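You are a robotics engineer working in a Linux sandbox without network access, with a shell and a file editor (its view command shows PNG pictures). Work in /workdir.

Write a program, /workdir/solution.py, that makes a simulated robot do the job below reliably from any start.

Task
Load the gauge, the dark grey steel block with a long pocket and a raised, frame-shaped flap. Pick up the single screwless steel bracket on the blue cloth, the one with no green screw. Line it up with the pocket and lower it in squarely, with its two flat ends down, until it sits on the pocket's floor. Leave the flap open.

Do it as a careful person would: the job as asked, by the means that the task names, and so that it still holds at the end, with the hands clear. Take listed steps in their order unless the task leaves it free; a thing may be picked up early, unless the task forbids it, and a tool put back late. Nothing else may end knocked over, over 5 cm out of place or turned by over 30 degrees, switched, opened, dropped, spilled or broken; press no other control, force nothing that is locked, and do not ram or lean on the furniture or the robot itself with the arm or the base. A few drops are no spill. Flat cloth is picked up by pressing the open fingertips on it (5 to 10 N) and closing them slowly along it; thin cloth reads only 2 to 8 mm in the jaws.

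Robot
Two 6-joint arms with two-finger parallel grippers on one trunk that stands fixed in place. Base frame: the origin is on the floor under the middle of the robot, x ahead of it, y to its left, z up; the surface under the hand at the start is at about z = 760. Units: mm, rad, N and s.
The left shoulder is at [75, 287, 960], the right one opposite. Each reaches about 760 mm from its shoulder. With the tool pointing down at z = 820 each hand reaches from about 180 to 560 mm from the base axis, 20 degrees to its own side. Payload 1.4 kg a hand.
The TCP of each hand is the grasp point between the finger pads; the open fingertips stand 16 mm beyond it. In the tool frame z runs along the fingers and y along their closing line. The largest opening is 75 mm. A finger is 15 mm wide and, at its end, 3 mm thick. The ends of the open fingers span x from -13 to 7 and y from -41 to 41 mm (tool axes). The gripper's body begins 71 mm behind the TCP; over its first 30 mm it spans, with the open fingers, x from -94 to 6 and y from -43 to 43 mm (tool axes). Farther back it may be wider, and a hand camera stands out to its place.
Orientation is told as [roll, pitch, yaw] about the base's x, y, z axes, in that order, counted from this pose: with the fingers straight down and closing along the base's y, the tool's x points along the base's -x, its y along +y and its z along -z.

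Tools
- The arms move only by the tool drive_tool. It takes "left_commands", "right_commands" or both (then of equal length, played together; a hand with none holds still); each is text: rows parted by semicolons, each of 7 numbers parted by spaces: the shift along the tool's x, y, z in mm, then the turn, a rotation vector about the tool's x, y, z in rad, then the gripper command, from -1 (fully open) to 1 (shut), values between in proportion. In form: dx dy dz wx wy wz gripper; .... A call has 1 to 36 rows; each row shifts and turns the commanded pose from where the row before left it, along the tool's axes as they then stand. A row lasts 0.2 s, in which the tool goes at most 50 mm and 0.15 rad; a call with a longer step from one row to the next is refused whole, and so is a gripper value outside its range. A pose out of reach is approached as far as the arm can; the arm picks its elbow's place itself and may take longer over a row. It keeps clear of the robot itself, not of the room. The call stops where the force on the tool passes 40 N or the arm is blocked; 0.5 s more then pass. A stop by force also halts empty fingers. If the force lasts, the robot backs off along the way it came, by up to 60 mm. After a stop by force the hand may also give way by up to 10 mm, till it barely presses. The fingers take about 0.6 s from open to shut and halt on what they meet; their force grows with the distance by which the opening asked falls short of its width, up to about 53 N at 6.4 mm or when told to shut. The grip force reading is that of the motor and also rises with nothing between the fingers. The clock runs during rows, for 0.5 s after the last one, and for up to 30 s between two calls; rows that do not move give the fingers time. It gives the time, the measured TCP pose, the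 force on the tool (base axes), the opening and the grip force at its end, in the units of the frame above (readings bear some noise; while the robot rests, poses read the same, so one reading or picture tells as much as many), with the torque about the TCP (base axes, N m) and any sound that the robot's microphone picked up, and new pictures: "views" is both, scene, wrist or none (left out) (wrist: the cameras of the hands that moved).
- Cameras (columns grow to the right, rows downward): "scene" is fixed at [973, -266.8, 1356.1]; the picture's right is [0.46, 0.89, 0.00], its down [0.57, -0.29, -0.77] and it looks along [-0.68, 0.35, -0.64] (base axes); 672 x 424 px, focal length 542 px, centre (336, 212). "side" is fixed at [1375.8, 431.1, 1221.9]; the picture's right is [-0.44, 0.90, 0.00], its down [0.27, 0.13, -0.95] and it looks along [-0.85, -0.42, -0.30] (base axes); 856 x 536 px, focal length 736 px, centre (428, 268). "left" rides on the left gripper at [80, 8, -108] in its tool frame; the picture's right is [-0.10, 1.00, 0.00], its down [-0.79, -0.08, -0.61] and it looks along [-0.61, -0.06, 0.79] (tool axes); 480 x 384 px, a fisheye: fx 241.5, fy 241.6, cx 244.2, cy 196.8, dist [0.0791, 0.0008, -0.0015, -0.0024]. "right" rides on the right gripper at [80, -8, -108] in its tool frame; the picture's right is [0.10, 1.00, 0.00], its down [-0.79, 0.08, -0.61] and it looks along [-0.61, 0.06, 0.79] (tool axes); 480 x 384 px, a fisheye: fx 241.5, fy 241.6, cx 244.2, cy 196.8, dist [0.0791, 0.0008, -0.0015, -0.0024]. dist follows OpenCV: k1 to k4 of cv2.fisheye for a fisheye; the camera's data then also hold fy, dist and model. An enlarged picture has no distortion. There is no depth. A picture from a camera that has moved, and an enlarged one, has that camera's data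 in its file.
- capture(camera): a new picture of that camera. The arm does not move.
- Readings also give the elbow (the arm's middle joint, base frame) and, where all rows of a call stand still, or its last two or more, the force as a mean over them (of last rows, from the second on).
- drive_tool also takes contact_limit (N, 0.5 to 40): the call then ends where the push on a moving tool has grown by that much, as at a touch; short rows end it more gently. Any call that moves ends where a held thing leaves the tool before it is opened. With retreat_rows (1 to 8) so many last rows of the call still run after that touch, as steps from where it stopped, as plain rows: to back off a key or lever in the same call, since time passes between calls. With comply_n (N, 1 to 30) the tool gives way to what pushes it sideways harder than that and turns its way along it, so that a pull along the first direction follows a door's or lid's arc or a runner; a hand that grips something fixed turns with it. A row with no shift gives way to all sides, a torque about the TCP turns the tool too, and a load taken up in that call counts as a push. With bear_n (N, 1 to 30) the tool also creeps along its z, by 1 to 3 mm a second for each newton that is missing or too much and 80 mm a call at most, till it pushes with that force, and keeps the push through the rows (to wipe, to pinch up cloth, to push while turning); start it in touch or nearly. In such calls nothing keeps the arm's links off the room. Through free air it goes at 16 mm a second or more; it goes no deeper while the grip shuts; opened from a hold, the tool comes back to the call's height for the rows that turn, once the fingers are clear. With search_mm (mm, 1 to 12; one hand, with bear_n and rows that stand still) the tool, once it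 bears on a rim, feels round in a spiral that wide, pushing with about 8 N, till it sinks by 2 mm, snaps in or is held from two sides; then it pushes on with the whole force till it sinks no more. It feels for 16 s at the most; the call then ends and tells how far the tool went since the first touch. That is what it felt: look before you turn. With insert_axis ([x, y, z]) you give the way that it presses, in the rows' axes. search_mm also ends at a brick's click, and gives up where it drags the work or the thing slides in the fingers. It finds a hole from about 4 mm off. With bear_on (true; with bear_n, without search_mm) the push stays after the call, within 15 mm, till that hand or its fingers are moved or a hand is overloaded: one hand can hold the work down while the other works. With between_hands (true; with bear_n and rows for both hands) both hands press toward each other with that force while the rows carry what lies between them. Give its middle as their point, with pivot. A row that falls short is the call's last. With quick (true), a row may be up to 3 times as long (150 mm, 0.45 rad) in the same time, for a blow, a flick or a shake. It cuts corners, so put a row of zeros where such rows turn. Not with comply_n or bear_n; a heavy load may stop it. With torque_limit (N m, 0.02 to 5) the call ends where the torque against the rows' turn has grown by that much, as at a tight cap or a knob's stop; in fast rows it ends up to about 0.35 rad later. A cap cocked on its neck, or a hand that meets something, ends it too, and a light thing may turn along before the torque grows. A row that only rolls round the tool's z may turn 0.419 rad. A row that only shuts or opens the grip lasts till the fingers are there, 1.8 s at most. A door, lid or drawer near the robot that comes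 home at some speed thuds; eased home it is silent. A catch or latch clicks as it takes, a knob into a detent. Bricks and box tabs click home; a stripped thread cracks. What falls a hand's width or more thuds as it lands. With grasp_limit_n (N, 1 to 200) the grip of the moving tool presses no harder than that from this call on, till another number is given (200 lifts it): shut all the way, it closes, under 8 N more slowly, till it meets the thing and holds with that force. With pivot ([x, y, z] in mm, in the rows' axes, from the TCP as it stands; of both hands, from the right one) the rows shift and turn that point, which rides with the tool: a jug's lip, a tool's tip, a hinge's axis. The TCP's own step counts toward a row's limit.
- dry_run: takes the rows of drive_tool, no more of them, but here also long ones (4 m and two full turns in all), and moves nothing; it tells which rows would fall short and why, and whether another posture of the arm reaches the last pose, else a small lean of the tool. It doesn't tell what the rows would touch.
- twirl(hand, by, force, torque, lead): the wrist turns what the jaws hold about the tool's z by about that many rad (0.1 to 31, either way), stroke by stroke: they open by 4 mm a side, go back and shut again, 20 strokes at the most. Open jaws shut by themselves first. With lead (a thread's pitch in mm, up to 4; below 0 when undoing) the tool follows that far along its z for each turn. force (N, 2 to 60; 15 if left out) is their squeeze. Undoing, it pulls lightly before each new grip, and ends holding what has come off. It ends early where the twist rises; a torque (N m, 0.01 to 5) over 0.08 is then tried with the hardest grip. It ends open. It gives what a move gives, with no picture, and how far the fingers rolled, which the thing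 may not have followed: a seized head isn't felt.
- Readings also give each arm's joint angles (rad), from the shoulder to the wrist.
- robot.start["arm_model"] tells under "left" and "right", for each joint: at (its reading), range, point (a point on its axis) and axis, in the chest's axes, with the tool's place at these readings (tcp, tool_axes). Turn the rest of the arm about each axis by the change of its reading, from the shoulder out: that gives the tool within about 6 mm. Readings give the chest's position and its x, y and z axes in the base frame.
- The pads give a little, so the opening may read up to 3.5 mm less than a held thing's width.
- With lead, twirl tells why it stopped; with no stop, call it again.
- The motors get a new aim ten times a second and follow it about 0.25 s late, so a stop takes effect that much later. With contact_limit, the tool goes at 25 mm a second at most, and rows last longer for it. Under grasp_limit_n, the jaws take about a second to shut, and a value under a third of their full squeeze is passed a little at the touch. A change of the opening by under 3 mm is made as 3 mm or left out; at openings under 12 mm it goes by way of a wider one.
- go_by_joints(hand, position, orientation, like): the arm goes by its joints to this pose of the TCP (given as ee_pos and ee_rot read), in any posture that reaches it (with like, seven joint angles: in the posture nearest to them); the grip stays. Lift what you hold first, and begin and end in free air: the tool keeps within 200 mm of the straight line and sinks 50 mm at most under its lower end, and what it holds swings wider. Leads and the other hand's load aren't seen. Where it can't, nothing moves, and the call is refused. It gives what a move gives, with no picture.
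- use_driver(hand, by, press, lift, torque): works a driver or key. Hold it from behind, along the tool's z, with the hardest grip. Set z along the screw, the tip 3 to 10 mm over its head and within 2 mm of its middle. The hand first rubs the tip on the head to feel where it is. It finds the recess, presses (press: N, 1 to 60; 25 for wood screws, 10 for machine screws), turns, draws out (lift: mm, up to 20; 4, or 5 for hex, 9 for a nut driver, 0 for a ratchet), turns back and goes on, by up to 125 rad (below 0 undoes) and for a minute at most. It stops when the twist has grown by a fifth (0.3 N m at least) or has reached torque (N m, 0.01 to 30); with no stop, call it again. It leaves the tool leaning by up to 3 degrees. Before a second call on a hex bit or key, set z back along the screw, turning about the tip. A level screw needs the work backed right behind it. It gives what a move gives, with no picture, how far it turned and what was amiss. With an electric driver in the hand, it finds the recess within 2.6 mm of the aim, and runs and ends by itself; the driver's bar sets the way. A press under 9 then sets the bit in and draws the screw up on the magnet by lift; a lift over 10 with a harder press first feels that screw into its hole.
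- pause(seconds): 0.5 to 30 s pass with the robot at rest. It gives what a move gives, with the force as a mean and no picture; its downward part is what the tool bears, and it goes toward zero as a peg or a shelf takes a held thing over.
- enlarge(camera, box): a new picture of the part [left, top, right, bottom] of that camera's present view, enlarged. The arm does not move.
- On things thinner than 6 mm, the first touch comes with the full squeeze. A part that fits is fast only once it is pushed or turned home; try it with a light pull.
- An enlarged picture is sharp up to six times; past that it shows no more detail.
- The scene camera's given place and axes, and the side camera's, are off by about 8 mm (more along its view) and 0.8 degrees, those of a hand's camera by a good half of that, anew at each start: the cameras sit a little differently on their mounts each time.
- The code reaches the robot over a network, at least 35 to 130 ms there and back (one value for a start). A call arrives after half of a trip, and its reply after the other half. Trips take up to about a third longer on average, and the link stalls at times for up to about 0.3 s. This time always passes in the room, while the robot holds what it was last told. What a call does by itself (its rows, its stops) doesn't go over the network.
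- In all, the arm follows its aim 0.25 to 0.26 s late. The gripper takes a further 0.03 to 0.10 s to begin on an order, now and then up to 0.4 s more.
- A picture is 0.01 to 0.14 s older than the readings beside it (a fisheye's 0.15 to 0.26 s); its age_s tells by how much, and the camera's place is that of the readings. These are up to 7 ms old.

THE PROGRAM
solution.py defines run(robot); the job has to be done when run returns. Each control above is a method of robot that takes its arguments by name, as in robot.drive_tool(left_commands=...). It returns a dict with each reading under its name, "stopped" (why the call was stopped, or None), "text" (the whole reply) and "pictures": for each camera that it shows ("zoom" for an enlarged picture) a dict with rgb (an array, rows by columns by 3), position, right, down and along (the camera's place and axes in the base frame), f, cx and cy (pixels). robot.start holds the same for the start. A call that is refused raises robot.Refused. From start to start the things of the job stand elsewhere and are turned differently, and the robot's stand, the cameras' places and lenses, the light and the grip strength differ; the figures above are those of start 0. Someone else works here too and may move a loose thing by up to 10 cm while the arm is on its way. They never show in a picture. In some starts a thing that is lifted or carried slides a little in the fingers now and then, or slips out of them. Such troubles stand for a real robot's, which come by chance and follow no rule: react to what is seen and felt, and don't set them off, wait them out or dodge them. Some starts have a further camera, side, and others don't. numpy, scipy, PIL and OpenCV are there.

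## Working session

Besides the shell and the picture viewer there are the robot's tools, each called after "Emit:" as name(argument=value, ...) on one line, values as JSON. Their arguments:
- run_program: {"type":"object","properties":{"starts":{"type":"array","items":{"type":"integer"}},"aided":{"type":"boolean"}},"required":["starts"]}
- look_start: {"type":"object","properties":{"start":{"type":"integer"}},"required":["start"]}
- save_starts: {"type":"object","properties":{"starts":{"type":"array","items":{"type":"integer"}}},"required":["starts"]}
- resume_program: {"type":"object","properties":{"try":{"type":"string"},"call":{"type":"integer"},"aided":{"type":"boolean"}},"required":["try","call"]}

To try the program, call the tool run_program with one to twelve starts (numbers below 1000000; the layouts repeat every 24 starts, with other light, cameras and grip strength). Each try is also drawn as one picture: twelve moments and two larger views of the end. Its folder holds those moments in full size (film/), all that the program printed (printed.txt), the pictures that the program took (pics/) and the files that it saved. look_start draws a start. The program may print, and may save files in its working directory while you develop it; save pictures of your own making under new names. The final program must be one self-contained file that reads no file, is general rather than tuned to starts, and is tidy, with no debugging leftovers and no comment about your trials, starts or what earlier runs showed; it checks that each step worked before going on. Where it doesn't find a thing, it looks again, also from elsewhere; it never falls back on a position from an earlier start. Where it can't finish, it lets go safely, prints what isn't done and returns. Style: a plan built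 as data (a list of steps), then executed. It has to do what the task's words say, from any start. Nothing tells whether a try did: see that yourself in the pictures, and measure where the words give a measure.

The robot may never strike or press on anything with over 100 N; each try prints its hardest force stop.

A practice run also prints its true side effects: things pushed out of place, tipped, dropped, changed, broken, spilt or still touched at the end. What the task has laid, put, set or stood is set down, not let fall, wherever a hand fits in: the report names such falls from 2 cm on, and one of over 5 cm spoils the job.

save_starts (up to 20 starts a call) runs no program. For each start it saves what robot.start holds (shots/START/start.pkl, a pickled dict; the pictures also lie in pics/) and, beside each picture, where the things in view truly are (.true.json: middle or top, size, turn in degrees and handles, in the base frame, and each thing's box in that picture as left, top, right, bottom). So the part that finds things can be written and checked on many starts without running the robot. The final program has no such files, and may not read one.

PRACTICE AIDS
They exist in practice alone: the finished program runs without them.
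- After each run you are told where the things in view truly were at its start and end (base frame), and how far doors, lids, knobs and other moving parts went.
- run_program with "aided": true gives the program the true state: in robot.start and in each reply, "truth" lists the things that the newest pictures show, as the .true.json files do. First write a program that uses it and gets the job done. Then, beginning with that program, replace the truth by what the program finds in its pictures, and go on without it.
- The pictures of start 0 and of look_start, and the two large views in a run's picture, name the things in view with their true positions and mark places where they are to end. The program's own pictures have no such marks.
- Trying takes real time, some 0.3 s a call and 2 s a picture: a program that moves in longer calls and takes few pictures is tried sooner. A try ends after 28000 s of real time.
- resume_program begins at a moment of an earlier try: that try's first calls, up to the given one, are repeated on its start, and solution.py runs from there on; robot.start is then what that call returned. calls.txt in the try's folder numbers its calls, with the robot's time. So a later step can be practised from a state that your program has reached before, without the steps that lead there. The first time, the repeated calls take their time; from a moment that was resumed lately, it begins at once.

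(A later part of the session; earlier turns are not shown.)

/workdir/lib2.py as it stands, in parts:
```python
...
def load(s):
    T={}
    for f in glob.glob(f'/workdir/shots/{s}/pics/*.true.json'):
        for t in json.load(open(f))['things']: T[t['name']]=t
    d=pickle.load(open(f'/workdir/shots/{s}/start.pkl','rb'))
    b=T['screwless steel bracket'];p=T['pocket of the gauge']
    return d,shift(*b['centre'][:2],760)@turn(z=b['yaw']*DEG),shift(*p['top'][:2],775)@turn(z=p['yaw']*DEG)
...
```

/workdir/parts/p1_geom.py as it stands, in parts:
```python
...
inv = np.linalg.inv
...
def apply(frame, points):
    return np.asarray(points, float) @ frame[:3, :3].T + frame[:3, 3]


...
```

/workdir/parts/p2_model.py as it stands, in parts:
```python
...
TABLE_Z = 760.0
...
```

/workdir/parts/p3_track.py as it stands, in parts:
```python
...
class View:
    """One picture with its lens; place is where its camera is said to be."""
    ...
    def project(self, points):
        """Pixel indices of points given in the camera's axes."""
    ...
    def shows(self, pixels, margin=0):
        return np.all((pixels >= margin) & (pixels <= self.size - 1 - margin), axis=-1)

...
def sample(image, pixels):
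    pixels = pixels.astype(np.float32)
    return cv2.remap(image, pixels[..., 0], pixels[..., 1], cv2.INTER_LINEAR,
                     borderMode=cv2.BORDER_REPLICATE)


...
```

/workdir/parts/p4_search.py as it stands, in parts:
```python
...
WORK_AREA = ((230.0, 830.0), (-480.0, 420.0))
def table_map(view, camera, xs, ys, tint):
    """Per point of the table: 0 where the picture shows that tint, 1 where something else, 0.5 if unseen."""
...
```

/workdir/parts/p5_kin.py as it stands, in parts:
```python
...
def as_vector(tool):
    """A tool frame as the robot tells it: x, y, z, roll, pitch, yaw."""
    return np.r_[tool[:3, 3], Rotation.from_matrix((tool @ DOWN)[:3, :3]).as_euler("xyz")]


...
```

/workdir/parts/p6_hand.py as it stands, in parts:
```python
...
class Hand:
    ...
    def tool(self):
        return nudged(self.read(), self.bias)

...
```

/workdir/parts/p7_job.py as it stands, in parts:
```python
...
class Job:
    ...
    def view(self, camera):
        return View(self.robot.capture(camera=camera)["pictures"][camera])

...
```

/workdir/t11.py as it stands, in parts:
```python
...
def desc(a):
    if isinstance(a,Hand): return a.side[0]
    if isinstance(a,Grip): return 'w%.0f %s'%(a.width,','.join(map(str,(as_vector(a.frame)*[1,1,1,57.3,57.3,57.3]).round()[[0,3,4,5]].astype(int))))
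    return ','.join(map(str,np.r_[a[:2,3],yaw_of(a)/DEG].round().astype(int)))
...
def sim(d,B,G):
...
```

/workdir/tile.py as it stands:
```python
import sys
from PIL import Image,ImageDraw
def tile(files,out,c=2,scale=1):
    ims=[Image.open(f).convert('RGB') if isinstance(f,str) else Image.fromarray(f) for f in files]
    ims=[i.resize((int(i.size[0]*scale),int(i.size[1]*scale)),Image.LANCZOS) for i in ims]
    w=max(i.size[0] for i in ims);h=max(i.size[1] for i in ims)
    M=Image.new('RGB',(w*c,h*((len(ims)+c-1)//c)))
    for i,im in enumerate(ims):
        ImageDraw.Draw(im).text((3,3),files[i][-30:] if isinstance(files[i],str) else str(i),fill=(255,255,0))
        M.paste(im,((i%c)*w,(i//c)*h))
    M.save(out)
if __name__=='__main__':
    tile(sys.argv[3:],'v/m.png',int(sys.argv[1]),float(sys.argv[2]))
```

Emit:
run_program(starts=[192,193,194,195,196,197,198,199,200,201,202,203])

```text
start 192: the program ran to its end; ended at 216 s after 134 calls; force stops 0; side effects: none; picture: runs/043_start192/film.png
truly, at the start (base frame, mm): screwless steel bracket middle [609.0, 75.0, 770.0], turned 24.0 degrees; pocket of the gauge top [574.0, -87.0, 769.0], turned -126.0 degrees; flap of the gauge middle [601.0, -107.0, 821.0], turned to 100.0 degrees (shut 0.0, open 100.0); steel pocket gauge middle [571.0, -84.0, 772.0], turned -126.0 degrees; brown liner paper middle [420.0, 450.0, 760.0], its own corners [[556.0, 289.0, 760.0], [533.0, 629.0, 760.0], [283.0, 611.0, 760.0], [307.0, 272.0, 760.0]], 100% lying open
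truly, at the end (base frame, mm): screwless steel bracket middle [574.0, -87.0, 780.0], turned 53.0 degrees; pocket of the gauge top [574.0, -87.0, 769.0], turned -126.0 degrees; brown liner paper middle [420.0, 450.0, 760.0], its own corners [[556.0, 289.0, 760.0], [533.0, 629.0, 760.0], [283.0, 611.0, 760.0], [307.0, 272.0, 760.0]], 100% lying open; cream rag middle [540.0, -493.0, 777.0], its own corners [[533.0, -516.0, 761.0], [449.0, -506.0, 779.0], [533.0, -363.0, 761.0], [624.0, -503.0, 761.0]], 35% lying open
truly, parts that move: flap of the gauge turns from 0 (shut) to 100 (open) degrees: 100 at the start, 100 to 100 on the way, 100 at the end

start 193: the program ran to its end; ended at 109 s after 69 calls; force stops 0; side effects: none; picture: runs/043_start193/film.png
truly, at the start (base frame, mm): screwless steel bracket middle [426.0, 110.0, 770.0], turned 98.0 degrees; pocket of the gauge top [638.0, -71.0, 769.0], turned -69.0 degrees; brown liner paper middle [420.0, 450.0, 760.0], its own corners [[557.0, 289.0, 760.0], [533.0, 628.0, 760.0], [283.0, 611.0, 760.0], [307.0, 272.0, 760.0]], 100% lying open; steel pocket gauge middle [634.0, -72.0, 772.0], turned -69.0 degrees; flap of the gauge middle [670.0, -59.0, 821.0], turned to 100.0 degrees (shut 0.0, open 100.0)
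truly, at the end (base frame, mm): screwless steel bracket middle [638.0, -71.0, 780.0], turned 111.0 degrees; pocket of the gauge top [638.0, -71.0, 769.0], turned -69.0 degrees; brown liner paper middle [420.0, 450.0, 760.0], its own corners [[557.0, 289.0, 760.0], [533.0, 628.0, 760.0], [283.0, 611.0, 760.0], [307.0, 272.0, 760.0]], 100% lying open; cream rag middle [540.0, -493.0, 777.0], its own corners [[533.0, -516.0, 761.0], [449.0, -507.0, 779.0], [533.0, -364.0, 761.0], [624.0, -503.0, 761.0]], 35% lying open
truly, parts that move: flap of the gauge turns from 0 (shut) to 100 (open) degrees: 100 at the start, 100 to 100 on the way, 100 at the end

start 194: the program ran to its end; ended at 199 s after 128 calls; force stops 0; side effects: none; picture: runs/043_start194/film.png
truly, at the start (base frame, mm): screwless steel bracket middle [583.0, 50.0, 770.0], turned -78.0 degrees; pocket of the gauge top [507.0, -241.0, 769.0], turned 138.0 degrees; flap of the gauge middle [485.0, -266.0, 821.0], turned to 100.0 degrees (shut 0.0, open 100.0); brown liner paper middle [470.0, 400.0, 760.0], its own corners [[606.0, 239.0, 760.0], [583.0, 579.0, 760.0], [333.0, 561.0, 760.0], [357.0, 222.0, 760.0]], 100% lying open; steel pocket gauge middle [510.0, -238.0, 772.0], turned 138.0 degrees
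truly, at the end (base frame, mm): screwless steel bracket middle [507.0, -241.0, 780.0], turned 138.0 degrees; pocket of the gauge top [507.0, -241.0, 769.0], turned 138.0 degrees; flap of the gauge middle [485.0, -266.0, 821.0], turned to 100.0 degrees (shut 0.0, open 100.0); brown liner paper middle [470.0, 400.0, 760.0], its own corners [[606.0, 239.0, 760.0], [583.0, 579.0, 760.0], [333.0, 561.0, 760.0], [357.0, 222.0, 760.0]], 100% lying open; steel pocket gauge middle [510.0, -238.0, 772.0], turned 138.0 degrees; cream rag middle [590.0, -543.0, 777.0], its own corners [[583.0, -566.0, 761.0], [499.0, -556.0, 779.0], [583.0, -413.0, 761.0], [674.0, -553.0, 761.0]], 35% lying open
truly, parts that move: flap of the gauge turns from 0 (shut) to 100 (open) degrees: 100 at the start, 100 to 100 on the way, 100 at the end
Could not pick up the bracket: the bracket is not where it was.

start 195: the program ran to its end; ended at 189 s after 124 calls; force stops 0; side effects: none; picture: runs/043_start195/film.png
truly, at the start (base frame, mm): screwless steel bracket middle [502.0, -68.0, 770.0], turned -115.0 degrees; pocket of the gauge top [480.0, -208.0, 769.0], turned 32.0 degrees; flap of the gauge middle [462.0, -179.0, 821.0], turned to 100.0 degrees (shut 0.0, open 100.0); steel pocket gauge middle [482.0, -211.0, 772.0], turned 32.0 degrees; cream rag middle [590.0, -593.0, 777.0], its own corners [[583.0, -616.0, 761.0], [499.0, -607.0, 779.0], [583.0, -464.0, 761.0], [674.0, -603.0, 761.0]], 35% lying open; brown liner paper middle [470.0, 350.0, 760.0], its own corners [[607.0, 189.0, 760.0], [583.0, 528.0, 760.0], [333.0, 511.0, 760.0], [357.0, 172.0, 760.0]], 100% lying open
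truly, at the end (base frame, mm): screwless steel bracket middle [480.0, -208.0, 780.0], turned -148.0 degrees; pocket of the gauge top [480.0, -208.0, 769.0], turned 32.0 degrees; flap of the gauge middle [462.0, -179.0, 821.0], turned to 100.0 degrees (shut 0.0, open 100.0); brown liner paper middle [470.0, 350.0, 760.0], its own corners [[607.0, 189.0, 760.0], [583.0, 528.0, 760.0], [333.0, 511.0, 760.0], [357.0, 172.0, 760.0]], 100% lying open; steel pocket gauge middle [482.0, -211.0, 772.0], turned 32.0 degrees; cream rag middle [590.0, -593.0, 777.0], its own corners [[583.0, -616.0, 761.0], [499.0, -607.0, 779.0], [583.0, -464.0, 761.0], [674.0, -603.0, 761.0]], 35% lying open
truly, parts that move: flap of the gauge turns from 0 (shut) to 100 (open) degrees: 100 at the start, 100 to 100 on the way, 100 at the end

start 196: the program ran to its end; ended at 175 s after 108 calls; force stops 0; side effects: none; picture: runs/043_start196/film.png
truly, at the start (base frame, mm): screwless steel bracket middle [456.0, 114.0, 770.0], turned -72.0 degrees; pocket of the gauge top [544.0, -90.0, 769.0], turned 152.0 degrees; flap of the gauge middle [528.0, -120.0, 821.0], turned to 100.0 degrees (shut 0.0, open 100.0); steel pocket gauge middle [546.0, -86.0, 772.0], turned 152.0 degrees; brown liner paper middle [420.0, 400.0, 760.0], its own corners [[557.0, 239.0, 760.0], [533.0, 578.0, 760.0], [283.0, 561.0, 760.0], [307.0, 222.0, 760.0]], 100% lying open
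truly, at the end (base frame, mm): screwless steel bracket middle [544.0, -90.0, 780.0], turned -28.0 degrees; pocket of the gauge top [544.0, -90.0, 769.0], turned 152.0 degrees; brown liner paper middle [420.0, 400.0, 760.0], its own corners [[557.0, 239.0, 760.0], [533.0, 578.0, 760.0], [283.0, 561.0, 760.0], [307.0, 222.0, 760.0]], 100% lying open; cream rag middle [540.0, -543.0, 777.0], its own corners [[533.0, -566.0, 761.0], [449.0, -557.0, 779.0], [533.0, -414.0, 761.0], [624.0, -553.0, 761.0]], 35% lying open; flap of the gauge middle [528.0, -120.0, 821.0], turned to 100.0 degrees (shut 0.0, open 100.0)
truly, parts that move: flap of the gauge turns from 0 (shut) to 100 (open) degrees: 100 at the start, 100 to 100 on the way, 100 at the end
Could not pick up the bracket: the bracket is not where it was.

start 197: the program ran to its end; ended at 142 s after 89 calls; force stops 0; side effects: none; picture: runs/043_start197/film.png
truly, at the start (base frame, mm): screwless steel bracket middle [445.0, 124.0, 770.0], turned -162.0 degrees; pocket of the gauge top [410.0, 9.0, 769.0], turned -30.0 degrees; flap of the gauge middle [427.0, 39.0, 821.0], turned to 100.0 degrees (shut 0.0, open 100.0); steel pocket gauge middle [408.0, 6.0, 772.0], turned -30.0 degrees; brown liner paper middle [420.0, 450.0, 760.0], its own corners [[556.0, 289.0, 760.0], [533.0, 629.0, 760.0], [283.0, 611.0, 760.0], [307.0, 272.0, 760.0]], 100% lying open
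truly, at the end (base frame, mm): screwless steel bracket middle [410.0, 9.0, 780.0], turned 150.0 degrees; pocket of the gauge top [410.0, 9.0, 769.0], turned -30.0 degrees; brown liner paper middle [420.0, 450.0, 760.0], its own corners [[556.0, 289.0, 760.0], [533.0, 629.0, 760.0], [283.0, 611.0, 760.0], [307.0, 272.0, 760.0]], 100% lying open; cream rag middle [540.0, -493.0, 777.0], its own corners [[533.0, -516.0, 761.0], [449.0, -506.0, 779.0], [533.0, -363.0, 761.0], [624.0, -503.0, 761.0]], 35% lying open; flap of the gauge middle [427.0, 38.0, 821.0], turned to 100.0 degrees (shut 0.0, open 100.0)
truly, parts that move: flap of the gauge turns from 0 (shut) to 100 (open) degrees: 100 at the start, 100 to 100 on the way, 100 at the end

start 198: the program ran to its end; ended at 188 s after 112 calls; force stops 0; side effects: none; picture: runs/043_start198/film.png
truly, at the start (base frame, mm): screwless steel bracket middle [430.0, 66.0, 770.0], turned 161.0 degrees; pocket of the gauge top [454.0, -38.0, 769.0], turned 19.0 degrees; flap of the gauge middle [443.0, -6.0, 821.0], turned to 100.0 degrees (shut 0.0, open 100.0); steel pocket gauge middle [455.0, -42.0, 772.0], turned 19.0 degrees; brown liner paper middle [470.0, 400.0, 760.0], its own corners [[606.0, 239.0, 760.0], [583.0, 579.0, 760.0], [333.0, 561.0, 760.0], [357.0, 222.0, 760.0]], 100% lying open
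truly, at the end (base frame, mm): screwless steel bracket middle [454.0, -38.0, 780.0], turned 19.0 degrees; pocket of the gauge top [454.0, -38.0, 769.0], turned 19.0 degrees; brown liner paper middle [470.0, 400.0, 760.0], its own corners [[606.0, 239.0, 760.0], [583.0, 579.0, 760.0], [333.0, 561.0, 760.0], [357.0, 222.0, 760.0]], 100% lying open; cream rag middle [590.0, -543.0, 777.0], its own corners [[583.0, -566.0, 761.0], [499.0, -556.0, 779.0], [583.0, -413.0, 761.0], [674.0, -553.0, 761.0]], 35% lying open; flap of the gauge middle [443.0, -6.0, 821.0], turned to 100.0 degrees (shut 0.0, open 100.0); steel pocket gauge middle [455.0, -42.0, 772.0], turned 19.0 degrees
truly, parts that move: flap of the gauge turns from 0 (shut) to 100 (open) degrees: 100 at the start, 100 to 100 on the way, 100 at the end

start 199: the program ran to its end; ended at 134 s after 93 calls; force stops 0; side effects: none; picture: runs/043_start199/film.png
truly, at the start (base frame, mm): screwless steel bracket middle [356.0, 116.0, 770.0], turned -112.0 degrees; pocket of the gauge top [348.0, -134.0, 769.0], turned -64.0 degrees; flap of the gauge middle [379.0, -119.0, 821.0], turned to 100.0 degrees (shut 0.0, open 100.0); steel pocket gauge middle [344.0, -136.0, 772.0], turned -64.0 degrees; brown liner paper middle [370.0, 400.0, 760.0], its own corners [[507.0, 239.0, 760.0], [483.0, 578.0, 760.0], [233.0, 561.0, 760.0], [257.0, 222.0, 760.0]], 100% lying open; cream rag middle [490.0, -543.0, 777.0], its own corners [[483.0, -566.0, 761.0], [399.0, -557.0, 779.0], [483.0, -414.0, 761.0], [574.0, -553.0, 761.0]], 35% lying open
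truly, at the end (base frame, mm): screwless steel bracket middle [348.0, -134.0, 780.0], turned -65.0 degrees; pocket of the gauge top [348.0, -134.0, 769.0], turned -65.0 degrees; brown liner paper middle [370.0, 400.0, 760.0], its own corners [[507.0, 239.0, 760.0], [483.0, 578.0, 760.0], [233.0, 561.0, 760.0], [257.0, 222.0, 760.0]], 100% lying open; flap of the gauge middle [379.0, -119.0, 821.0], turned to 100.0 degrees (shut 0.0, open 100.0); steel pocket gauge middle [344.0, -136.0, 772.0], turned -65.0 degrees; cream rag middle [490.0, -543.0, 777.0], its own corners [[483.0, -566.0, 761.0], [399.0, -557.0, 779.0], [483.0, -414.0, 761.0], [574.0, -553.0, 761.0]], 35% lying open
truly, parts that move: flap of the gauge turns from 0 (shut) to 100 (open) degrees: 100 at the start, 100 to 100 on the way, 100 at the end
Could not pick up the bracket: the bracket is not where it was.

start 200: the program ran to its end; ended at 763 s after 588 calls; force stops 0; side effects: reject tipped; reject on the floor; picture: runs/043_start200/film.png
truly, at the start (base frame, mm): screwless steel bracket middle [325.0, 100.0, 770.0], turned 90.0 degrees; pocket of the gauge top [424.0, -80.0, 769.0], turned 56.0 degrees; flap of the gauge middle [396.0, -61.0, 821.0], turned to 100.0 degrees (shut 0.0, open 100.0); steel pocket gauge middle [427.0, -82.0, 772.0], turned 56.0 degrees; brown liner paper middle [470.0, 400.0, 760.0], its own corners [[606.0, 239.0, 760.0], [583.0, 579.0, 760.0], [333.0, 561.0, 760.0], [357.0, 222.0, 760.0]], 100% lying open
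truly, at the end (base frame, mm): pocket of the gauge top [424.0, -80.0, 769.0], turned 56.0 degrees; brown liner paper middle [470.0, 400.0, 760.0], its own corners [[606.0, 239.0, 760.0], [583.0, 579.0, 760.0], [333.0, 561.0, 760.0], [357.0, 222.0, 760.0]], 100% lying open; flap of the gauge middle [396.0, -61.0, 821.0], turned to 100.0 degrees (shut 0.0, open 100.0); steel pocket gauge middle [427.0, -82.0, 772.0], turned 56.0 degrees; cream rag middle [590.0, -543.0, 777.0], its own corners [[583.0, -566.0, 761.0], [499.0, -556.0, 779.0], [583.0, -413.0, 761.0], [674.0, -553.0, 761.0]], 35% lying open
truly, parts that move: flap of the gauge turns from 0 (shut) to 100 (open) degrees: 100 at the start, 100 to 100 on the way, 100 at the end
Could not line it up with the pocket: the right hand stopped: stopped in row 28 (right hand): the held thing left the tool; the commanded pose is now the measured one.
Could not find the gauge and the bracket: the screwless bracket is nowhere to be seen.
Could not find the gauge and the bracket: the screwless bracket is nowhere to be seen.
Could not find the gauge and the bracket: the screwless bracket is nowhere to be seen.
Not done: the bracket does not sit in the gauge's pocket.

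start 201: the program ran to its end; ended at 242 s after 149 calls; force stops 0; side effects: none; picture: runs/043_start201/film.png
truly, at the start (base frame, mm): screwless steel bracket middle [661.0, 149.0, 770.0], turned -179.0 degrees; pocket of the gauge top [478.0, -163.0, 769.0], turned 120.0 degrees; flap of the gauge middle [449.0, -180.0, 821.0], turned to 100.0 degrees (shut 0.0, open 100.0); steel pocket gauge middle [481.0, -161.0, 772.0], turned 120.0 degrees; brown liner paper middle [420.0, 450.0, 760.0], its own corners [[557.0, 289.0, 760.0], [533.0, 628.0, 760.0], [283.0, 611.0, 760.0], [307.0, 272.0, 760.0]], 100% lying open
truly, at the end (base frame, mm): screwless steel bracket middle [478.0, -163.0, 780.0], turned -60.0 degrees; pocket of the gauge top [478.0, -163.0, 769.0], turned 120.0 degrees; brown liner paper middle [420.0, 450.0, 760.0], its own corners [[557.0, 289.0, 760.0], [533.0, 628.0, 760.0], [283.0, 611.0, 760.0], [307.0, 272.0, 760.0]], 100% lying open; flap of the gauge middle [449.0, -180.0, 821.0], turned to 100.0 degrees (shut 0.0, open 100.0); cream rag middle [540.0, -493.0, 777.0], its own corners [[533.0, -516.0, 761.0], [449.0, -507.0, 779.0], [533.0, -364.0, 761.0], [624.0, -503.0, 761.0]], 35% lying open; steel pocket gauge middle [481.0, -161.0, 772.0], turned 120.0 degrees
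truly, parts that move: flap of the gauge turns from 0 (shut) to 100 (open) degrees: 100 at the start, 100 to 100 on the way, 100 at the end
Could not pick up the bracket: the bracket is not where it was.

start 202: the program ran to its end; ended at 197 s after 123 calls; force stops 0; side effects: none; picture: runs/043_start202/film.png
truly, at the start (base frame, mm): screwless steel bracket middle [423.0, 17.0, 770.0], turned 150.0 degrees; pocket of the gauge top [427.0, -144.0, 769.0], turned -162.0 degrees; flap of the gauge middle [437.0, -176.0, 821.0], turned to 100.0 degrees (shut 0.0, open 100.0); steel pocket gauge middle [426.0, -140.0, 772.0], turned -162.0 degrees; brown liner paper middle [470.0, 350.0, 760.0], its own corners [[607.0, 189.0, 760.0], [583.0, 528.0, 760.0], [333.0, 511.0, 760.0], [357.0, 172.0, 760.0]], 100% lying open
truly, at the end (base frame, mm): screwless steel bracket middle [427.0, -144.0, 780.0], turned -162.0 degrees; pocket of the gauge top [427.0, -144.0, 769.0], turned -162.0 degrees; brown liner paper middle [470.0, 350.0, 760.0], its own corners [[607.0, 189.0, 760.0], [583.0, 528.0, 760.0], [333.0, 511.0, 760.0], [357.0, 172.0, 760.0]], 100% lying open; flap of the gauge middle [437.0, -176.0, 821.0], turned to 100.0 degrees (shut 0.0, open 100.0); steel pocket gauge middle [426.0, -140.0, 772.0], turned -162.0 degrees; cream rag middle [590.0, -593.0, 777.0], its own corners [[583.0, -616.0, 761.0], [499.0, -607.0, 779.0], [583.0, -464.0, 761.0], [674.0, -603.0, 761.0]], 35% lying open
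truly, parts that move: flap of the gauge turns from 0 (shut) to 100 (open) degrees: 100 at the start, 100 to 100 on the way, 100 at the end
Could not pick up the bracket: the bracket is not where it was.

start 203: the program ran to its end; ended at 171 s after 115 calls; force stops 0; side effects: none; picture: runs/043_start203/film.png
truly, at the start (base frame, mm): screwless steel bracket middle [652.0, 79.0, 770.0], turned 177.0 degrees; pocket of the gauge top [516.0, -188.0, 769.0], turned -91.0 degrees; flap of the gauge middle [550.0, -188.0, 821.0], turned to 100.0 degrees (shut 0.0, open 100.0); steel pocket gauge middle [512.0, -188.0, 772.0], turned -91.0 degrees; brown liner paper middle [420.0, 400.0, 760.0], its own corners [[557.0, 239.0, 760.0], [533.0, 578.0, 760.0], [283.0, 561.0, 760.0], [307.0, 222.0, 760.0]], 100% lying open
truly, at the end (base frame, mm): screwless steel bracket middle [516.0, -188.0, 780.0], turned 89.0 degrees; pocket of the gauge top [516.0, -188.0, 769.0], turned -91.0 degrees; brown liner paper middle [420.0, 400.0, 760.0], its own corners [[557.0, 239.0, 760.0], [533.0, 578.0, 760.0], [283.0, 561.0, 760.0], [307.0, 222.0, 760.0]], 100% lying open; cream rag middle [540.0, -543.0, 777.0], its own corners [[533.0, -566.0, 761.0], [449.0, -557.0, 779.0], [533.0, -414.0, 761.0], [624.0, -553.0, 761.0]], 35% lying open; flap of the gauge middle [550.0, -188.0, 821.0], turned to 100.0 degrees (shut 0.0, open 100.0); steel pocket gauge middle [512.0, -188.0, 772.0], turned -91.0 degrees
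truly, parts that move: flap of the gauge turns from 0 (shut) to 100 (open) degrees: 100 at the start, 100 to 100 on the way, 100 at the end
```

View /workdir/runs/043_start200/film.png

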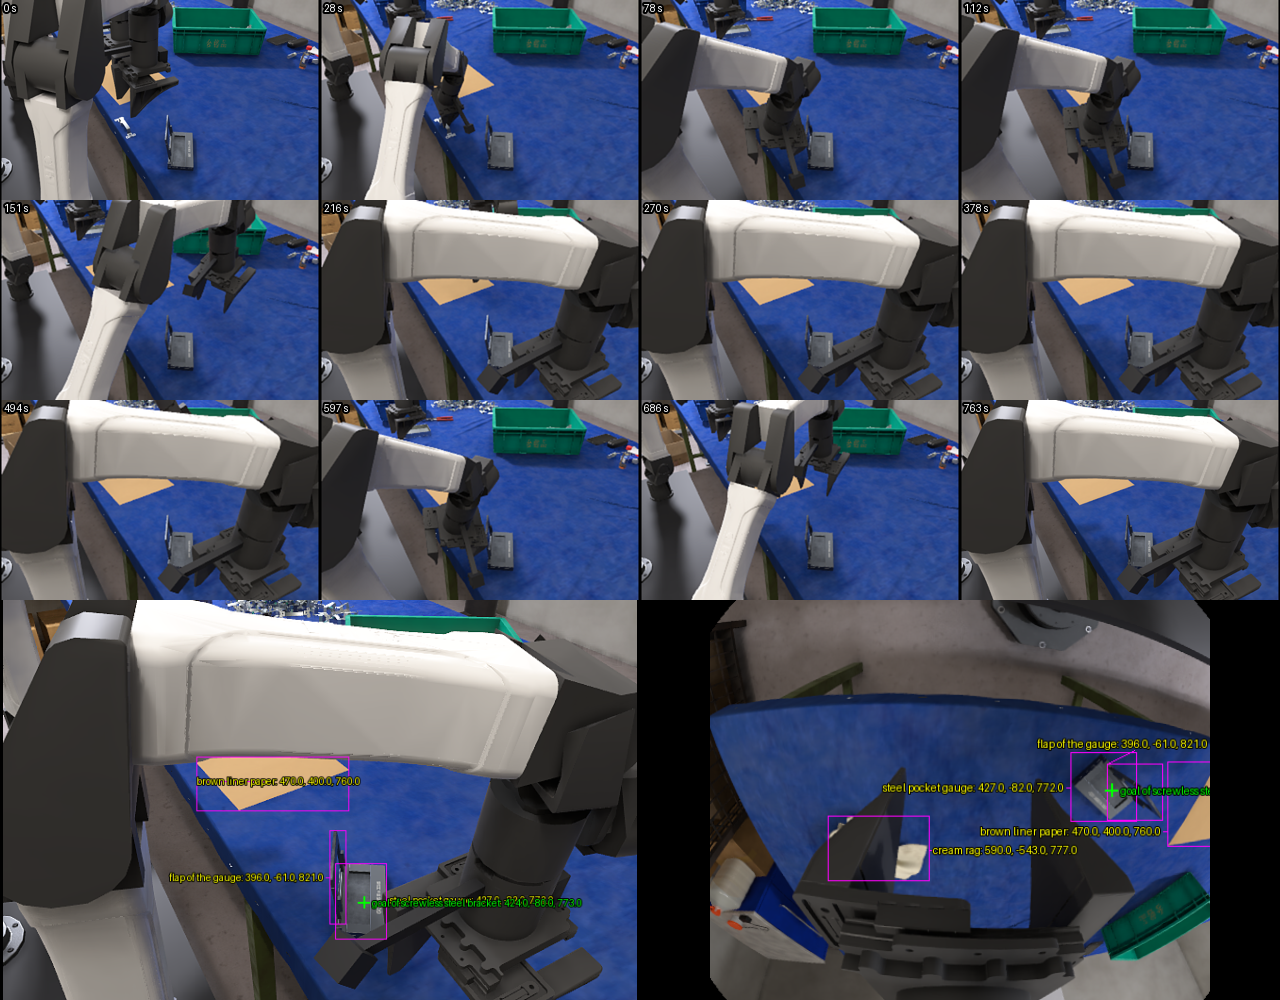

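```bash
cd /workdir; sed -n 20,75p runs/043_start200/calls.txt | tr '\n' ';'; echo; ls runs/043_start200/pics | grep -v json | head -40 | tr '\n' ' '; echo; cat parts/p4_search.py | head -70; cat pv.py
```

```text
20 26.2 s enlarge;21 27.7 s drive_tool;22 29.8 s drive_tool;23 29.9 s enlarge;24 30.1 s capture;25 31.8 s enlarge;26 39.3 s drive_tool;27 40.3 s drive_tool;28 41.7 s drive_tool;29 44.1 s drive_tool;30 44.3 s capture;31 46.1 s enlarge;32 48.0 s drive_tool;33 48.1 s enlarge;34 49.4 s enlarge;35 73.0 s capture;36 73.9 s enlarge;37 74.5 s enlarge;38 75.0 s enlarge;39 75.7 s enlarge;40 77.8 s enlarge;41 78.3 s enlarge;42 78.9 s enlarge;43 81.2 s enlarge;44 81.6 s enlarge;45 82.1 s enlarge;46 83.0 s enlarge;47 83.4 s enlarge;48 83.8 s enlarge;49 84.2 s enlarge;50 84.6 s capture;51 85.5 s enlarge;52 86.1 s enlarge;53 87.9 s enlarge;54 88.4 s enlarge;55 89.0 s enlarge;56 90.7 s enlarge;57 91.3 s enlarge;58 91.7 s enlarge;59 92.2 s enlarge;60 93.6 s enlarge;61 94.0 s enlarge;62 94.4 s enlarge;63 94.9 s enlarge;64 95.3 s capture;65 96.6 s enlarge;66 97.2 s enlarge;67 99.9 s enlarge;68 100.5 s enlarge;69 103.2 s enlarge;70 103.9 s enlarge;71 105.1 s enlarge;72 105.6 s enlarge;73 106.0 s enlarge;74 106.4 s capture;75 107.8 s enlarge;
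000_left.png 000_right.png 000_scene.png 000_side.png 001_scene.png 002_zoom.png 003_scene.png 004_zoom.png 008_zoom.png 009_zoom.png 010_zoom.png 013_zoom.png 016_zoom.png 020_zoom.png 023_zoom.png 027_zoom.png 028_scene.png 029_zoom.png 035_scene.png 036_zoom.png 038_zoom.png 039_zoom.png 041_scene.png 042_zoom.png 043_zoom.png 044_zoom.png 045_zoom.png 046_zoom.png 047_zoom.png 049_zoom.png 050_zoom.png 051_zoom.png 052_zoom.png 053_zoom.png 054_zoom.png 056_zoom.png 057_zoom.png 058_side.png 059_zoom.png 060_zoom.png 
# ----------------------------------------------------------------------------
# Searching the cloth for a shape
# ----------------------------------------------------------------------------

WORK_AREA = ((230.0, 830.0), (-480.0, 420.0))


def table_map(view, camera, xs, ys, tint):
    """Per point of the table: 0 where the picture shows that tint, 1 where something else, 0.5 if unseen."""
    x, y = np.meshgrid(xs, ys)
    points = apply(inv(camera), np.stack([x, y, np.full_like(x, TABLE_Z)], axis=-1))
    pixels = view.project(points)
    tints = tint(view.blurred(0.5))
    usual = np.median(tints[tints > 0.25]) if np.any(tints > 0.25) else 0.5
    other = np.clip((0.7 - tints / usual) / 0.35, 0, 1).astype(np.float32)
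    seen = view.shows(pixels) & (points[..., 2] > 10)
    return np.where(seen, sample(other, np.clip(pixels, -9, 9999)), 0.5).astype(np.float32)


def silhouette_kernel(model, frame, eye, cell):
    """Weights that reward other colours inside the model's shadow from eye, and cloth around it."""
    shadows = []
    for body in model.bodies:
        rays = apply(frame, body) - eye
        reach = (TABLE_Z - eye[2]) / np.minimum(rays[:, 2:], -1.0)
        shadows.append(np.clip((eye + rays * reach - frame[:3, 3])[:, :2], -190, 190) / cell)
    rim = int(round(5 / cell))
    half = int(np.abs(np.vstack(shadows)).max()) + rim + 2
    inside = np.zeros((2 * half + 1,) * 2, np.uint8)
    for shadow in shadows:
        cv2.fillConvexPoly(inside, cv2.convexHull(np.round(shadow + half).astype(np.int32)), 1)
    ring = cv2.dilate(inside, np.ones((2 * rim + 1,) * 2, np.uint8)) - inside
    return (inside / inside.sum() - ring / max(ring.sum(), 1)).astype(np.float32), half


def search(model, view, camera, area, count, tile=150.0):
    """The likeliest frames for the model standing on the cloth."""
    cell = 2.5 if model is GAUGE else 1.5
    border = int(200 / cell) + 4
    xs, ys = (np.arange(-border, (high - low) / cell + border) * cell + low for low, high in area)
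    table = table_map(view, camera, xs, ys, bareness)
    side, hits = int(tile / cell), []
    for i, j in product(range(border, len(xs) - border, side), range(border, len(ys) - border, side)):
        i_end, j_end = min(i + side, len(xs) - border), min(j + side, len(ys) - border)
        nearby = table[j - 20:j_end + 20, i - 20:i_end + 20]
        if (nearby > 0.6).sum() < 20 or (nearby < 0.4).sum() < 20:
            continue
        middle = shift(xs[(i + i_end) // 2], ys[(j + j_end) // 2], TABLE_Z)
        for yaw in np.arange(0, 360, 6) * DEG:
            kernel, half = silhouette_kernel(model, middle @ turn(z=yaw) @ model.rest, camera[:3, 3], cell)
            patch = table[j - half:j_end + half, i - half:i_end + half]
            _, score, _, (u, v) = cv2.minMaxLoc(cv2.matchTemplate(patch, kernel, cv2.TM_CCORR))
            hits.append((score, xs[i + u], ys[j + v], yaw))
    best = []
    for score, x, y, yaw in sorted(hits, reverse=True):
        if score < 0.3 or len(best) == count:
            break
        if all(np.hypot(x - x1, y - y1) > 25 or abs(wrapped(yaw - yaw1)) > 0.5 for _, x1, y1, yaw1 in best):
            best.append((score, x, y, yaw))
    return [shift(x, y, TABLE_Z) @ turn(z=yaw) @ model.rest for _, x, y, yaw in best]


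def edge_maps(view, spread):
    """For each of eight directions, how plainly an edge runs that way within spread pixels of each pixel."""
    down, right = np.gradient(np.sqrt(view.blurred(1.5) + 20), axis=(0, 1))
    maps = []
    for angle in np.arange(8) * np.pi / 8:
        along = norm(right * np.cos(angle) + down * np.sin(angle), axis=2)
        across = norm(down * np.cos(angle) - right * np.sin(angle), axis=2)
        near = cv2.dilate(np.clip((across - 3 * along) / 0.15, 0, 1), np.ones((2 * spread + 1,) * 2))
# pv.py START scale first last [step] : the program's own pictures by call number
import sys,glob,cv2,numpy as np,re
d=sorted(glob.glob('/workdir/runs/*%s_start%s'%tuple((['']+sys.argv[1].split(':'))[-2:])))[-1];s=float(sys.argv[2]);a,b=int(sys.argv[3]),int(sys.argv[4]);st=int(sys.argv[5]) if len(sys.argv)>5 else 1
calls=[l.split() for l in open(d+'/calls.txt') if re.match(r'\d+ ',l)]
pc=[(int(c[0]),c[1]) for c in calls if c[3] in('enlarge','capture')]
files=sorted((f for f in glob.glob(d+'/pics/*.png') if not f.split('/')[-1].startswith('000')),key=lambda f:int(f.split('/')[-1].split('_')[0]))
print(len(pc),len(files))
ims=[]
for (n,t),f in [x for x in zip(pc,files) if a<=x[0][0]<=b][::st]:
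    im=cv2.imread(f);k=s*480/im.shape[1];im=cv2.resize(im,None,fx=k,fy=k,interpolation=cv2.INTER_AREA)
    im=np.clip(255*(im/255.)**.7,0,255).astype(np.uint8)
    cv2.putText(im,f'{n} {t}s',(5,14),0,.5,(0,255,255));ims.append(im)
c=min(len(ims),int(1950/(480*s)));h=max(i.shape[0] for i in ims);w=max(i.shape[1] for i in ims)
M=np.zeros((h*((len(ims)+c-1)//c),w*c,3),np.uint8)
for i,im in enumerate(ims): M[i//c*h:i//c*h+im.shape[0],i%c*w:i%c*w+im.shape[1]]=im
cv2.imwrite(sys.argv[6] if len(sys.argv)>6 else 'v/m.png',M)
```

```bash
cd /workdir && grep -l "route(" t*.py; cat lib2.py | head -60; ls shots | tr '\n' ' '; python3 -c "
import json
for n in ('036','038'):
    d=json.load(open('runs/043_start200/pics/%s_zoom.json'%n)); print(d)
"
```

```text
t11.py
t19.py
t31.py
t33.py
t34.py
import pickle,sys,json,glob,time
for f in sorted(x[15:-3] for x in glob.glob('/workdir/parts/p[0-9]*.py')): exec(open(f'/workdir/parts/{f}.py').read())
from tile import tile
np.set_printoptions(suppress=True,precision=3,linewidth=200)
def draw(view,items,s=1):
    im=cv2.resize(view.rgb.astype(np.uint8),None,fx=s,fy=s,interpolation=cv2.INTER_CUBIC)
    for k,(m,F,bl) in enumerate(items):
        P=edge_points(m,F)[0][visible_edges(m,F,bl)]
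        for u in (view.project(P)+.5)*s-.5: cv2.circle(im,tuple(int(round(x*16)) for x in np.clip(u,-999,9999)),12,[(255,0,0),(0,255,0),(255,255,0)][k],-1,cv2.LINE_AA,4)
    return im
def load(s):
    T={}
    for f in glob.glob(f'/workdir/shots/{s}/pics/*.true.json'):
        for t in json.load(open(f))['things']: T[t['name']]=t
    d=pickle.load(open(f'/workdir/shots/{s}/start.pkl','rb'))
    b=T['screwless steel bracket'];p=T['pocket of the gauge']
    return d,shift(*b['centre'][:2],760)@turn(z=b['yaw']*DEG),shift(*p['top'][:2],775)@turn(z=p['yaw']*DEG)
def six(T): return np.r_[T[:3,3],Rotation.from_matrix(T[:3,:3]).as_euler('xyz')/DEG]
import re,os
def runpics(d):
    calls=[l.split() for l in open(d+'/calls.txt') if re.match(r'\d+ ',l)]
    pc=[int(c[0]) for c in calls if c[3] in('enlarge','capture')]
    files=sorted((f for f in glob.glob(d+'/pics/*.png') if not f.split('/')[-1].startswith('000')),key=lambda f:int(f.split('/')[-1].split('_')[0]))
    return dict(zip(pc,files))
def pic(f):
    p=json.load(open(f[:-3]+'json'));p['rgb']=cv2.imread(f)[...,::-1].copy();return View(p)
0 1 10 11 12 13 14 15 16 17 18 19 2 20 21 22 23 24 25 26 27 28 29 3 30 31 32 33 34 35 36 37 38 39 4 5 6 7 8 9 {'position': [80.3, -557.6, 1373.9], 'right': [0.8711, -0.491, 0.0], 'down': [-0.2832, -0.5025, -0.8169], 'along': [0.4011, 0.7116, -0.5768], 'f': 1668.7, 'cx': 202.8, 'cy': -43.0, 'age_s': 0.104}
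{'position': [231.9, -264.8, 966.1], 'right': [-0.9917, 0.1216, 0.0411], 'down': [0.089, 0.42, 0.9031], 'along': [0.0926, 0.8993, -0.4275], 'f': 593.9, 'cx': 672.8, 'cy': 396.0, 'age_s': 0.196}
```

```bash
cd /workdir && sed -n 1,75p parts/p3_track.py; f=$(grep -l "route(" t*.py | sort -V | tail -1); echo "--- $f"; cat $f
```

```text
# ----------------------------------------------------------------------------
# Fitting a model's edges to pictures
# ----------------------------------------------------------------------------

def blueness(rgb):
    return (rgb[..., 2] - rgb[..., 0]) / (rgb[..., 2] + rgb[..., 0] + 12.0)


def bareness(rgb):
    """About 0.5 on the blue cloth and on brown paper that lies on it, and about 0 on steel."""
    blue = blueness(rgb)
    return np.maximum(blue, np.minimum(-4 * (blue + 0.13), 0.5))


class View:
    """One picture with its lens; place is where its camera is said to be."""

    def __init__(self, picture):
        self.lens = picture
        self.rgb = np.asarray(picture["rgb"], np.float32)
        self.size = np.array(self.rgb.shape[1::-1])
        u, _, vt = np.linalg.svd(np.c_[picture["right"], picture["down"], picture["along"]])
        self.place = pose(u @ vt, picture["position"])
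        self._blurred = {}

    def project(self, points):
        """Pixel indices of points given in the camera's axes."""
        lens = self.lens
        if lens.get("dist") is None:
            flat = points[..., :2] / np.maximum(points[..., 2:], 1.0)
        else:
            radius = norm(points[..., :2], axis=-1, keepdims=True) + 1e-9
            angle = np.arctan2(radius, points[..., 2:])
            bent = angle * np.polyval([*lens["dist"][::-1], 1.0], angle * angle)
            flat = points[..., :2] * (bent / radius)
        return flat * [lens["f"], lens.get("fy", lens["f"])] + [lens["cx"] - 0.5, lens["cy"] - 0.5]

    def shows(self, pixels, margin=0):
        return np.all((pixels >= margin) & (pixels <= self.size - 1 - margin), axis=-1)

    def blurred(self, sigma):
        sigma = max(0.5, round(2 * sigma) / 2)
        if sigma not in self._blurred:
            self._blurred[sigma] = cv2.GaussianBlur(self.rgb, (0, 0), sigma)
        return self._blurred[sigma]


def sample(image, pixels):
    pixels = pixels.astype(np.float32)
    return cv2.remap(image, pixels[..., 0], pixels[..., 1], cv2.INTER_LINEAR,
                     borderMode=cv2.BORDER_REPLICATE)


def hidden(points, blockers):
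    """Which points (camera axes) lie behind one of the (solids, their frame) pairs."""
    result = np.zeros(len(points), bool)
    for solids, frame in blockers:
        back = inv(frame)
        eye, rays = back[:3, 3], points @ back[:3, :3].T
        for planes in solids:
            rate = rays @ planes[:, :3].T + 1e-12
            cut = -(planes[:, :3] @ eye + planes[:, 3]) / rate
            enter = np.where(rate < 0, cut, 0).max(axis=1)
            leave = np.where(rate > 0, cut, 1).min(axis=1)
            result |= np.maximum(enter, 0) < np.minimum(leave, 1)
    return result


def edge_points(model, frame):
    """The model's edge samples as seen from the camera: place, direction and outward side."""
    points = apply(frame, model.points)
    along = model.along @ frame[:3, :3].T
    out = unit(np.cross(along, points))
    out *= np.where(np.sum(out * (model.outward @ frame[:3, :3].T), axis=1) < 0, -1, 1)[:, None]
    return points + out * model.radius[:, None], along, out
--- t34.py
import t11,lib2
from t11 import *
src=open('parts/p5_kin.py').read();src=src[src.index('def route'):src.index('# ----',src.index('def route'))]
exec(src.replace("def route(hand, goal, gauge)","def route2(hand, goal, gauge, edge)").replace("        if all(np.all(room","        if (tools@hand.load)[:,0,3].min()>edge and all(np.all(room"))
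def rt(h,goal,G):
    o=''
    if h.load is not None:
        for e in (0,E,E+15,E+30):
            r=route2(h,goal,G,min(e,(goal@h.load)[0,3]-5));L=None if r is None else (r@h.load)[:,:3,3]
            o+=' [none]' if r is None else ' [n%d x%.0f z%.0f out%d high%d]'%(len(r),L[:,0].min(),L[:,2].max()-760,(L[:,0]<E+10).sum(),(L[:,2]>812).sum())
    h.tool=lambda:goal
    return o
t11.rt=rt
for s,E in ((3,312),(8,274),(7,220),(22,264),(6,298),(5,244),(16,258)):
    d,B,G=load(s);print(s,desc(G),sim(d,B,G).split('room')[-1])
```

```bash
cd /workdir && cat t11.py; time python3 t34.py
```

```text
from lib2 import *
class Rb:
    def __init__(s,d): s.start=d
    def capture(s,camera): return s.start
def desc(a):
    if isinstance(a,Hand): return a.side[0]
    if isinstance(a,Grip): return 'w%.0f %s'%(a.width,','.join(map(str,(as_vector(a.frame)*[1,1,1,57.3,57.3,57.3]).round()[[0,3,4,5]].astype(int))))
    return ','.join(map(str,np.r_[a[:2,3],yaw_of(a)/DEG].round().astype(int)))
def rt(h,goal,G):
    r=route(h,goal,G);h.tool=lambda:goal
    return ' NOROUTE' if r is None else ' n%d'%len(r)+(' TOP' if h.load is not None and r[:,2,3].max()>880 else '')
def sim(d,B,G):
    j=Job(Rb(d));j.gauge=G;j.bracket=B
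    try: make_plan(j);p=j.plan
    except Setback as e: return 'FAIL '+str(e)
    o=[]
    for st in p[:-3]:
        h=st.arguments[0]
        if st.action is look_over:
            T=h.within_reach(G@shift(0,-28,LOOK_HEIGHT)@st.arguments[1]);o.append('look %.2f'%h.ease(T)[0]+rt(h,T,G));continue
        o.append(' '.join(map(desc,st.arguments)))
        if st.action is pick_up:
            g=st.arguments[1];h.load=None;o[-1]+=' e%.2f'%h.ease(B@g.frame)[0]+rt(h,h.within_reach(shift(z=LOOK_HEIGHT)@B@g.frame),G);T=shift(z=CARRY_HEIGHT)@B@g.frame;h.tool=lambda T=T:T;h.load=inv(g.frame);h.grip=g;h.opening=0;h.value=lambda n,g=g:g.width
        elif st.action is set_down: B=st.arguments[1];o[-1]+=rt(h,shift(z=CARRY_HEIGHT)@B@g.laid@g.frame,G);B=B@rest_after(g)
        else:
            e=best_entry(j,h);goal=G@WAITING@e.flip@g.frame
            o[-1]+=' %d,%d e%.2f %.2f room %.0f'%(e.end,e.side,h.ease(G@e.frame(STAGES[0].aim)@g.frame)[0],h.ease(goal)[0],clearance(G@shift(z=-6)@e.flip@g.frame,loosened(g),G)[0])+rt(h,goal,G)
    return ' | '.join(o)
if __name__=='__main__':
  for s in range(24):
    t=time.time();r=sim(*load(s));print(s,'%.0fs'%(time.time()-t),r)
3 480,-208,32  4 [n28 x296 z37 out8 high0] [n23 x430 z132 out0 high22] [n23 x430 z132 out0 high22] [n23 x430 z132 out0 high22]
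8 424,-80,56  4 [n43 x200 z37 out16 high0] [n24 x325 z132 out0 high23] [n24 x325 z132 out0 high23] [n24 x325 z132 out0 high23]
7 348,-134,-64  4 [n17 x262 z37 out0 high0] [n17 x262 z37 out0 high0] [n17 x262 z37 out0 high0] [n17 x262 z37 out0 high0]
22 422,-218,-47  11 [n25 x313 z37 out0 high0] [n25 x313 z37 out0 high0] [n25 x313 z37 out0 high0] [n25 x313 z37 out0 high0]
6 454,-38,19  4 [n23 x350 z132 out0 high22] [n23 x350 z132 out0 high22] [n23 x350 z132 out0 high22] [n23 x350 z132 out0 high22]
5 410,9,-30  2 [n34 x372 z132 out0 high33] [n34 x372 z132 out0 high33] [n34 x372 z132 out0 high33] [n34 x372 z132 out0 high33]
16 398,-188,-1  4 [n30 x385 z133 out0 high29] [n30 x385 z133 out0 high29] [n30 x385 z133 out0 high29] [n30 x385 z133 out0 high29]
real	0m24.374s
user	0m24.348s
sys	0m0.148s
```

```bash
cd /workdir && cat > t39.py <<'EOF'
from lib2 import *
rows=[]
xs=np.arange(100,900,8.);ys=np.arange(-600,600,8.)
for s in map(int,sys.argv[1:]):
    d,B,G=load(s);col=[]
    for c in ('scene','side','left','right'):
        if c in d['pictures']:
            v=View(d['pictures'][c]);x,y=np.meshgrid(xs,ys)
            P=apply(inv(v.place),np.stack([x,y,np.full_like(x,TABLE_Z)],-1));px=v.project(P)
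            im=sample(v.rgb,np.clip(px,-9,9999))*(v.shows(px)&(P[...,2]>10))[...,None]
        else: im=np.zeros((len(ys),len(xs),3))
        im=np.ascontiguousarray(im.astype(np.uint8))
        for F in (B,G): cv2.circle(im,(int((F[0,3]-100)/8),int((F[1,3]+600)/8)),1,(255,0,0),-1)
        im[::4,25]=(255,255,0)
        col.append(im)
    rows.append(np.vstack(col))
cv2.imwrite('v/m.png',cv2.resize(np.hstack(rows)[...,::-1],None,fx=1.5,fy=1.5))
EOF
python3 t39.py 0 1 2 3 4 5 6 7 8 9 10 11
```

```text
(no output)
```

View /workdir/v/m.png

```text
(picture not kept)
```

```bash
cd /workdir && cat > t40.py <<'EOF'
from lib2 import *
def near_edge(view):
    xs, ys = np.arange(120.0, 500, 4), np.arange(*WORK_AREA[1], 8)
    cloth = (table_map(view, view.place, xs, ys, blueness) < 0.4).sum(axis=0)
    return xs[np.argmax(cloth > 0.4 * cloth.max())]
o=[]
for s in range(40):
    d,B,G=load(s);e=[int(near_edge(View(p))) for p in d['pictures'].values()]
    o.append('%d %s B%d'%(s,e,B[0,3]))
print(list(d['pictures']));print('; '.join(o))
EOF
python3 t40.py
cat > t41.py <<'EOF'
import t11
from t11 import *
def rt(h,goal,G):
    o=''
    if h.load is not None:
        k=[1,1,1,57.3,57.3,57.3]
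        o=' from %s to %s'%((as_vector(h.tool())*k).round().astype(int).tolist(),(as_vector(goal)*k).round().astype(int).tolist())
    h.tool=lambda:goal
    return o
t11.rt=rt
for s in (3,8,5,6,16):
    d,B,G=load(s);print(s,'G',desc(G),'B',desc(B),sim(d,B,G))
EOF
python3 t41.py
```

```text
['scene', 'right', 'left', 'side']
0 [260, 256, 228, 252] B609; 1 [272, 244, 244, 260] B426; 2 [308, 316, 284, 316] B583; 3 [312, 300, 284, 316] B502; 4 [252, 244, 256, 256] B456; 5 [244, 240, 248, 244] B445; 6 [300, 276, 280, 292] B430; 7 [220, 200, 196, 208] B356; 8 [276, 296, 284, 296] B325; 9 [236, 256, 268, 252] B661; 10 [320, 272, 288, 248] B423; 11 [236, 220, 256, 240] B652; 12 [232, 244, 256, 268] B470; 13 [220, 248, 248, 252] B372; 14 [308, 288, 288, 300] B693; 15 [272, 244, 232, 252] B430; 16 [260, 240, 232, 256] B385; 17 [216, 200, 204, 200] B487; 18 [248, 264, 248, 232] B429; 19 [236, 248, 236, 252] B407; 20 [252, 240, 244, 236] B620; 21 [228, 232, 244, 228] B494; 22 [264, 256, 260, 252] B446; 23 [332, 260, 304, 292] B464; 24 [256, 256, 232, 264] B609; 25 [244, 228, 252, 260] B426; 26 [284, 304, 284, 304] B583; 27 [284, 300, 284, 320] B502; 28 [260, 240, 248, 256] B456; 29 [248, 236, 248, 252] B445; 30 [276, 288, 284, 320] B430; 31 [204, 196, 188, 208] B356; 32 [308, 300, 276, 312] B325; 33 [268, 256, 260, 244] B661; 34 [300, 284, 284, 300] B423; 35 [256, 220, 260, 252] B652; 36 [244, 240, 260, 268] B470; 37 [256, 252, 236, 264] B372; 38 [312, 284, 288, 296] B693; 39 [268, 244, 248, 268] B430
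3 G 480,-208,32 B 502,-68,-115 look 0.23 | l w67 0,0,-48,90 e0.53 | l 430,-40,-140 from [491, -63, 818, 0, -48, -25] to [422, -31, 818, 0, -48, -50] | r w12 -12,6,-16,178 e0.40 | r 1,-1 e0.37 0.27 room 4 from [439, -33, 825, 6, -16, 38] to [530, -266, 825, 6, -16, 30]
8 G 424,-80,56 B 325,100,90 look 0.39 | r w12 -17,6,-20,-2 e0.38 | r 1,-1 e0.55 0.42 room 4 from [326, 83, 825, 6, -20, 88] to [477, -136, 825, 6, -20, 54]
5 G 410,9,-30 B 445,124,-162 look 0.12 | l w12 -12,0,-12,180 e0.47 | l 1,-1 e0.25 0.20 room 2 from [457, 128, 825, 0, -12, 18] to [383, -62, 825, 0, -12, -30]
6 G 454,-38,19 B 430,66,161 look 0.27 | l w67 0,0,0,-90 e0.36 | l 350,120,160 from [430, 66, 819, 0, 0, 71] to [350, 120, 819, 0, 0, 70] | r w12 -11,6,-20,178 e0.24 | r 1,1 e0.34 0.43 room 4 from [360, 115, 825, 6, -20, -22] to [489, -106, 825, 6, -20, 17]
16 G 398,-188,-1 B 385,135,17 look 0.60 | r w12 -18,7,-28,-3 e0.35 | r 1,1 e0.61 0.59 room 4 from [368, 129, 824, 7, -28, 14] to [379, -263, 824, 7, -28, -4]
```

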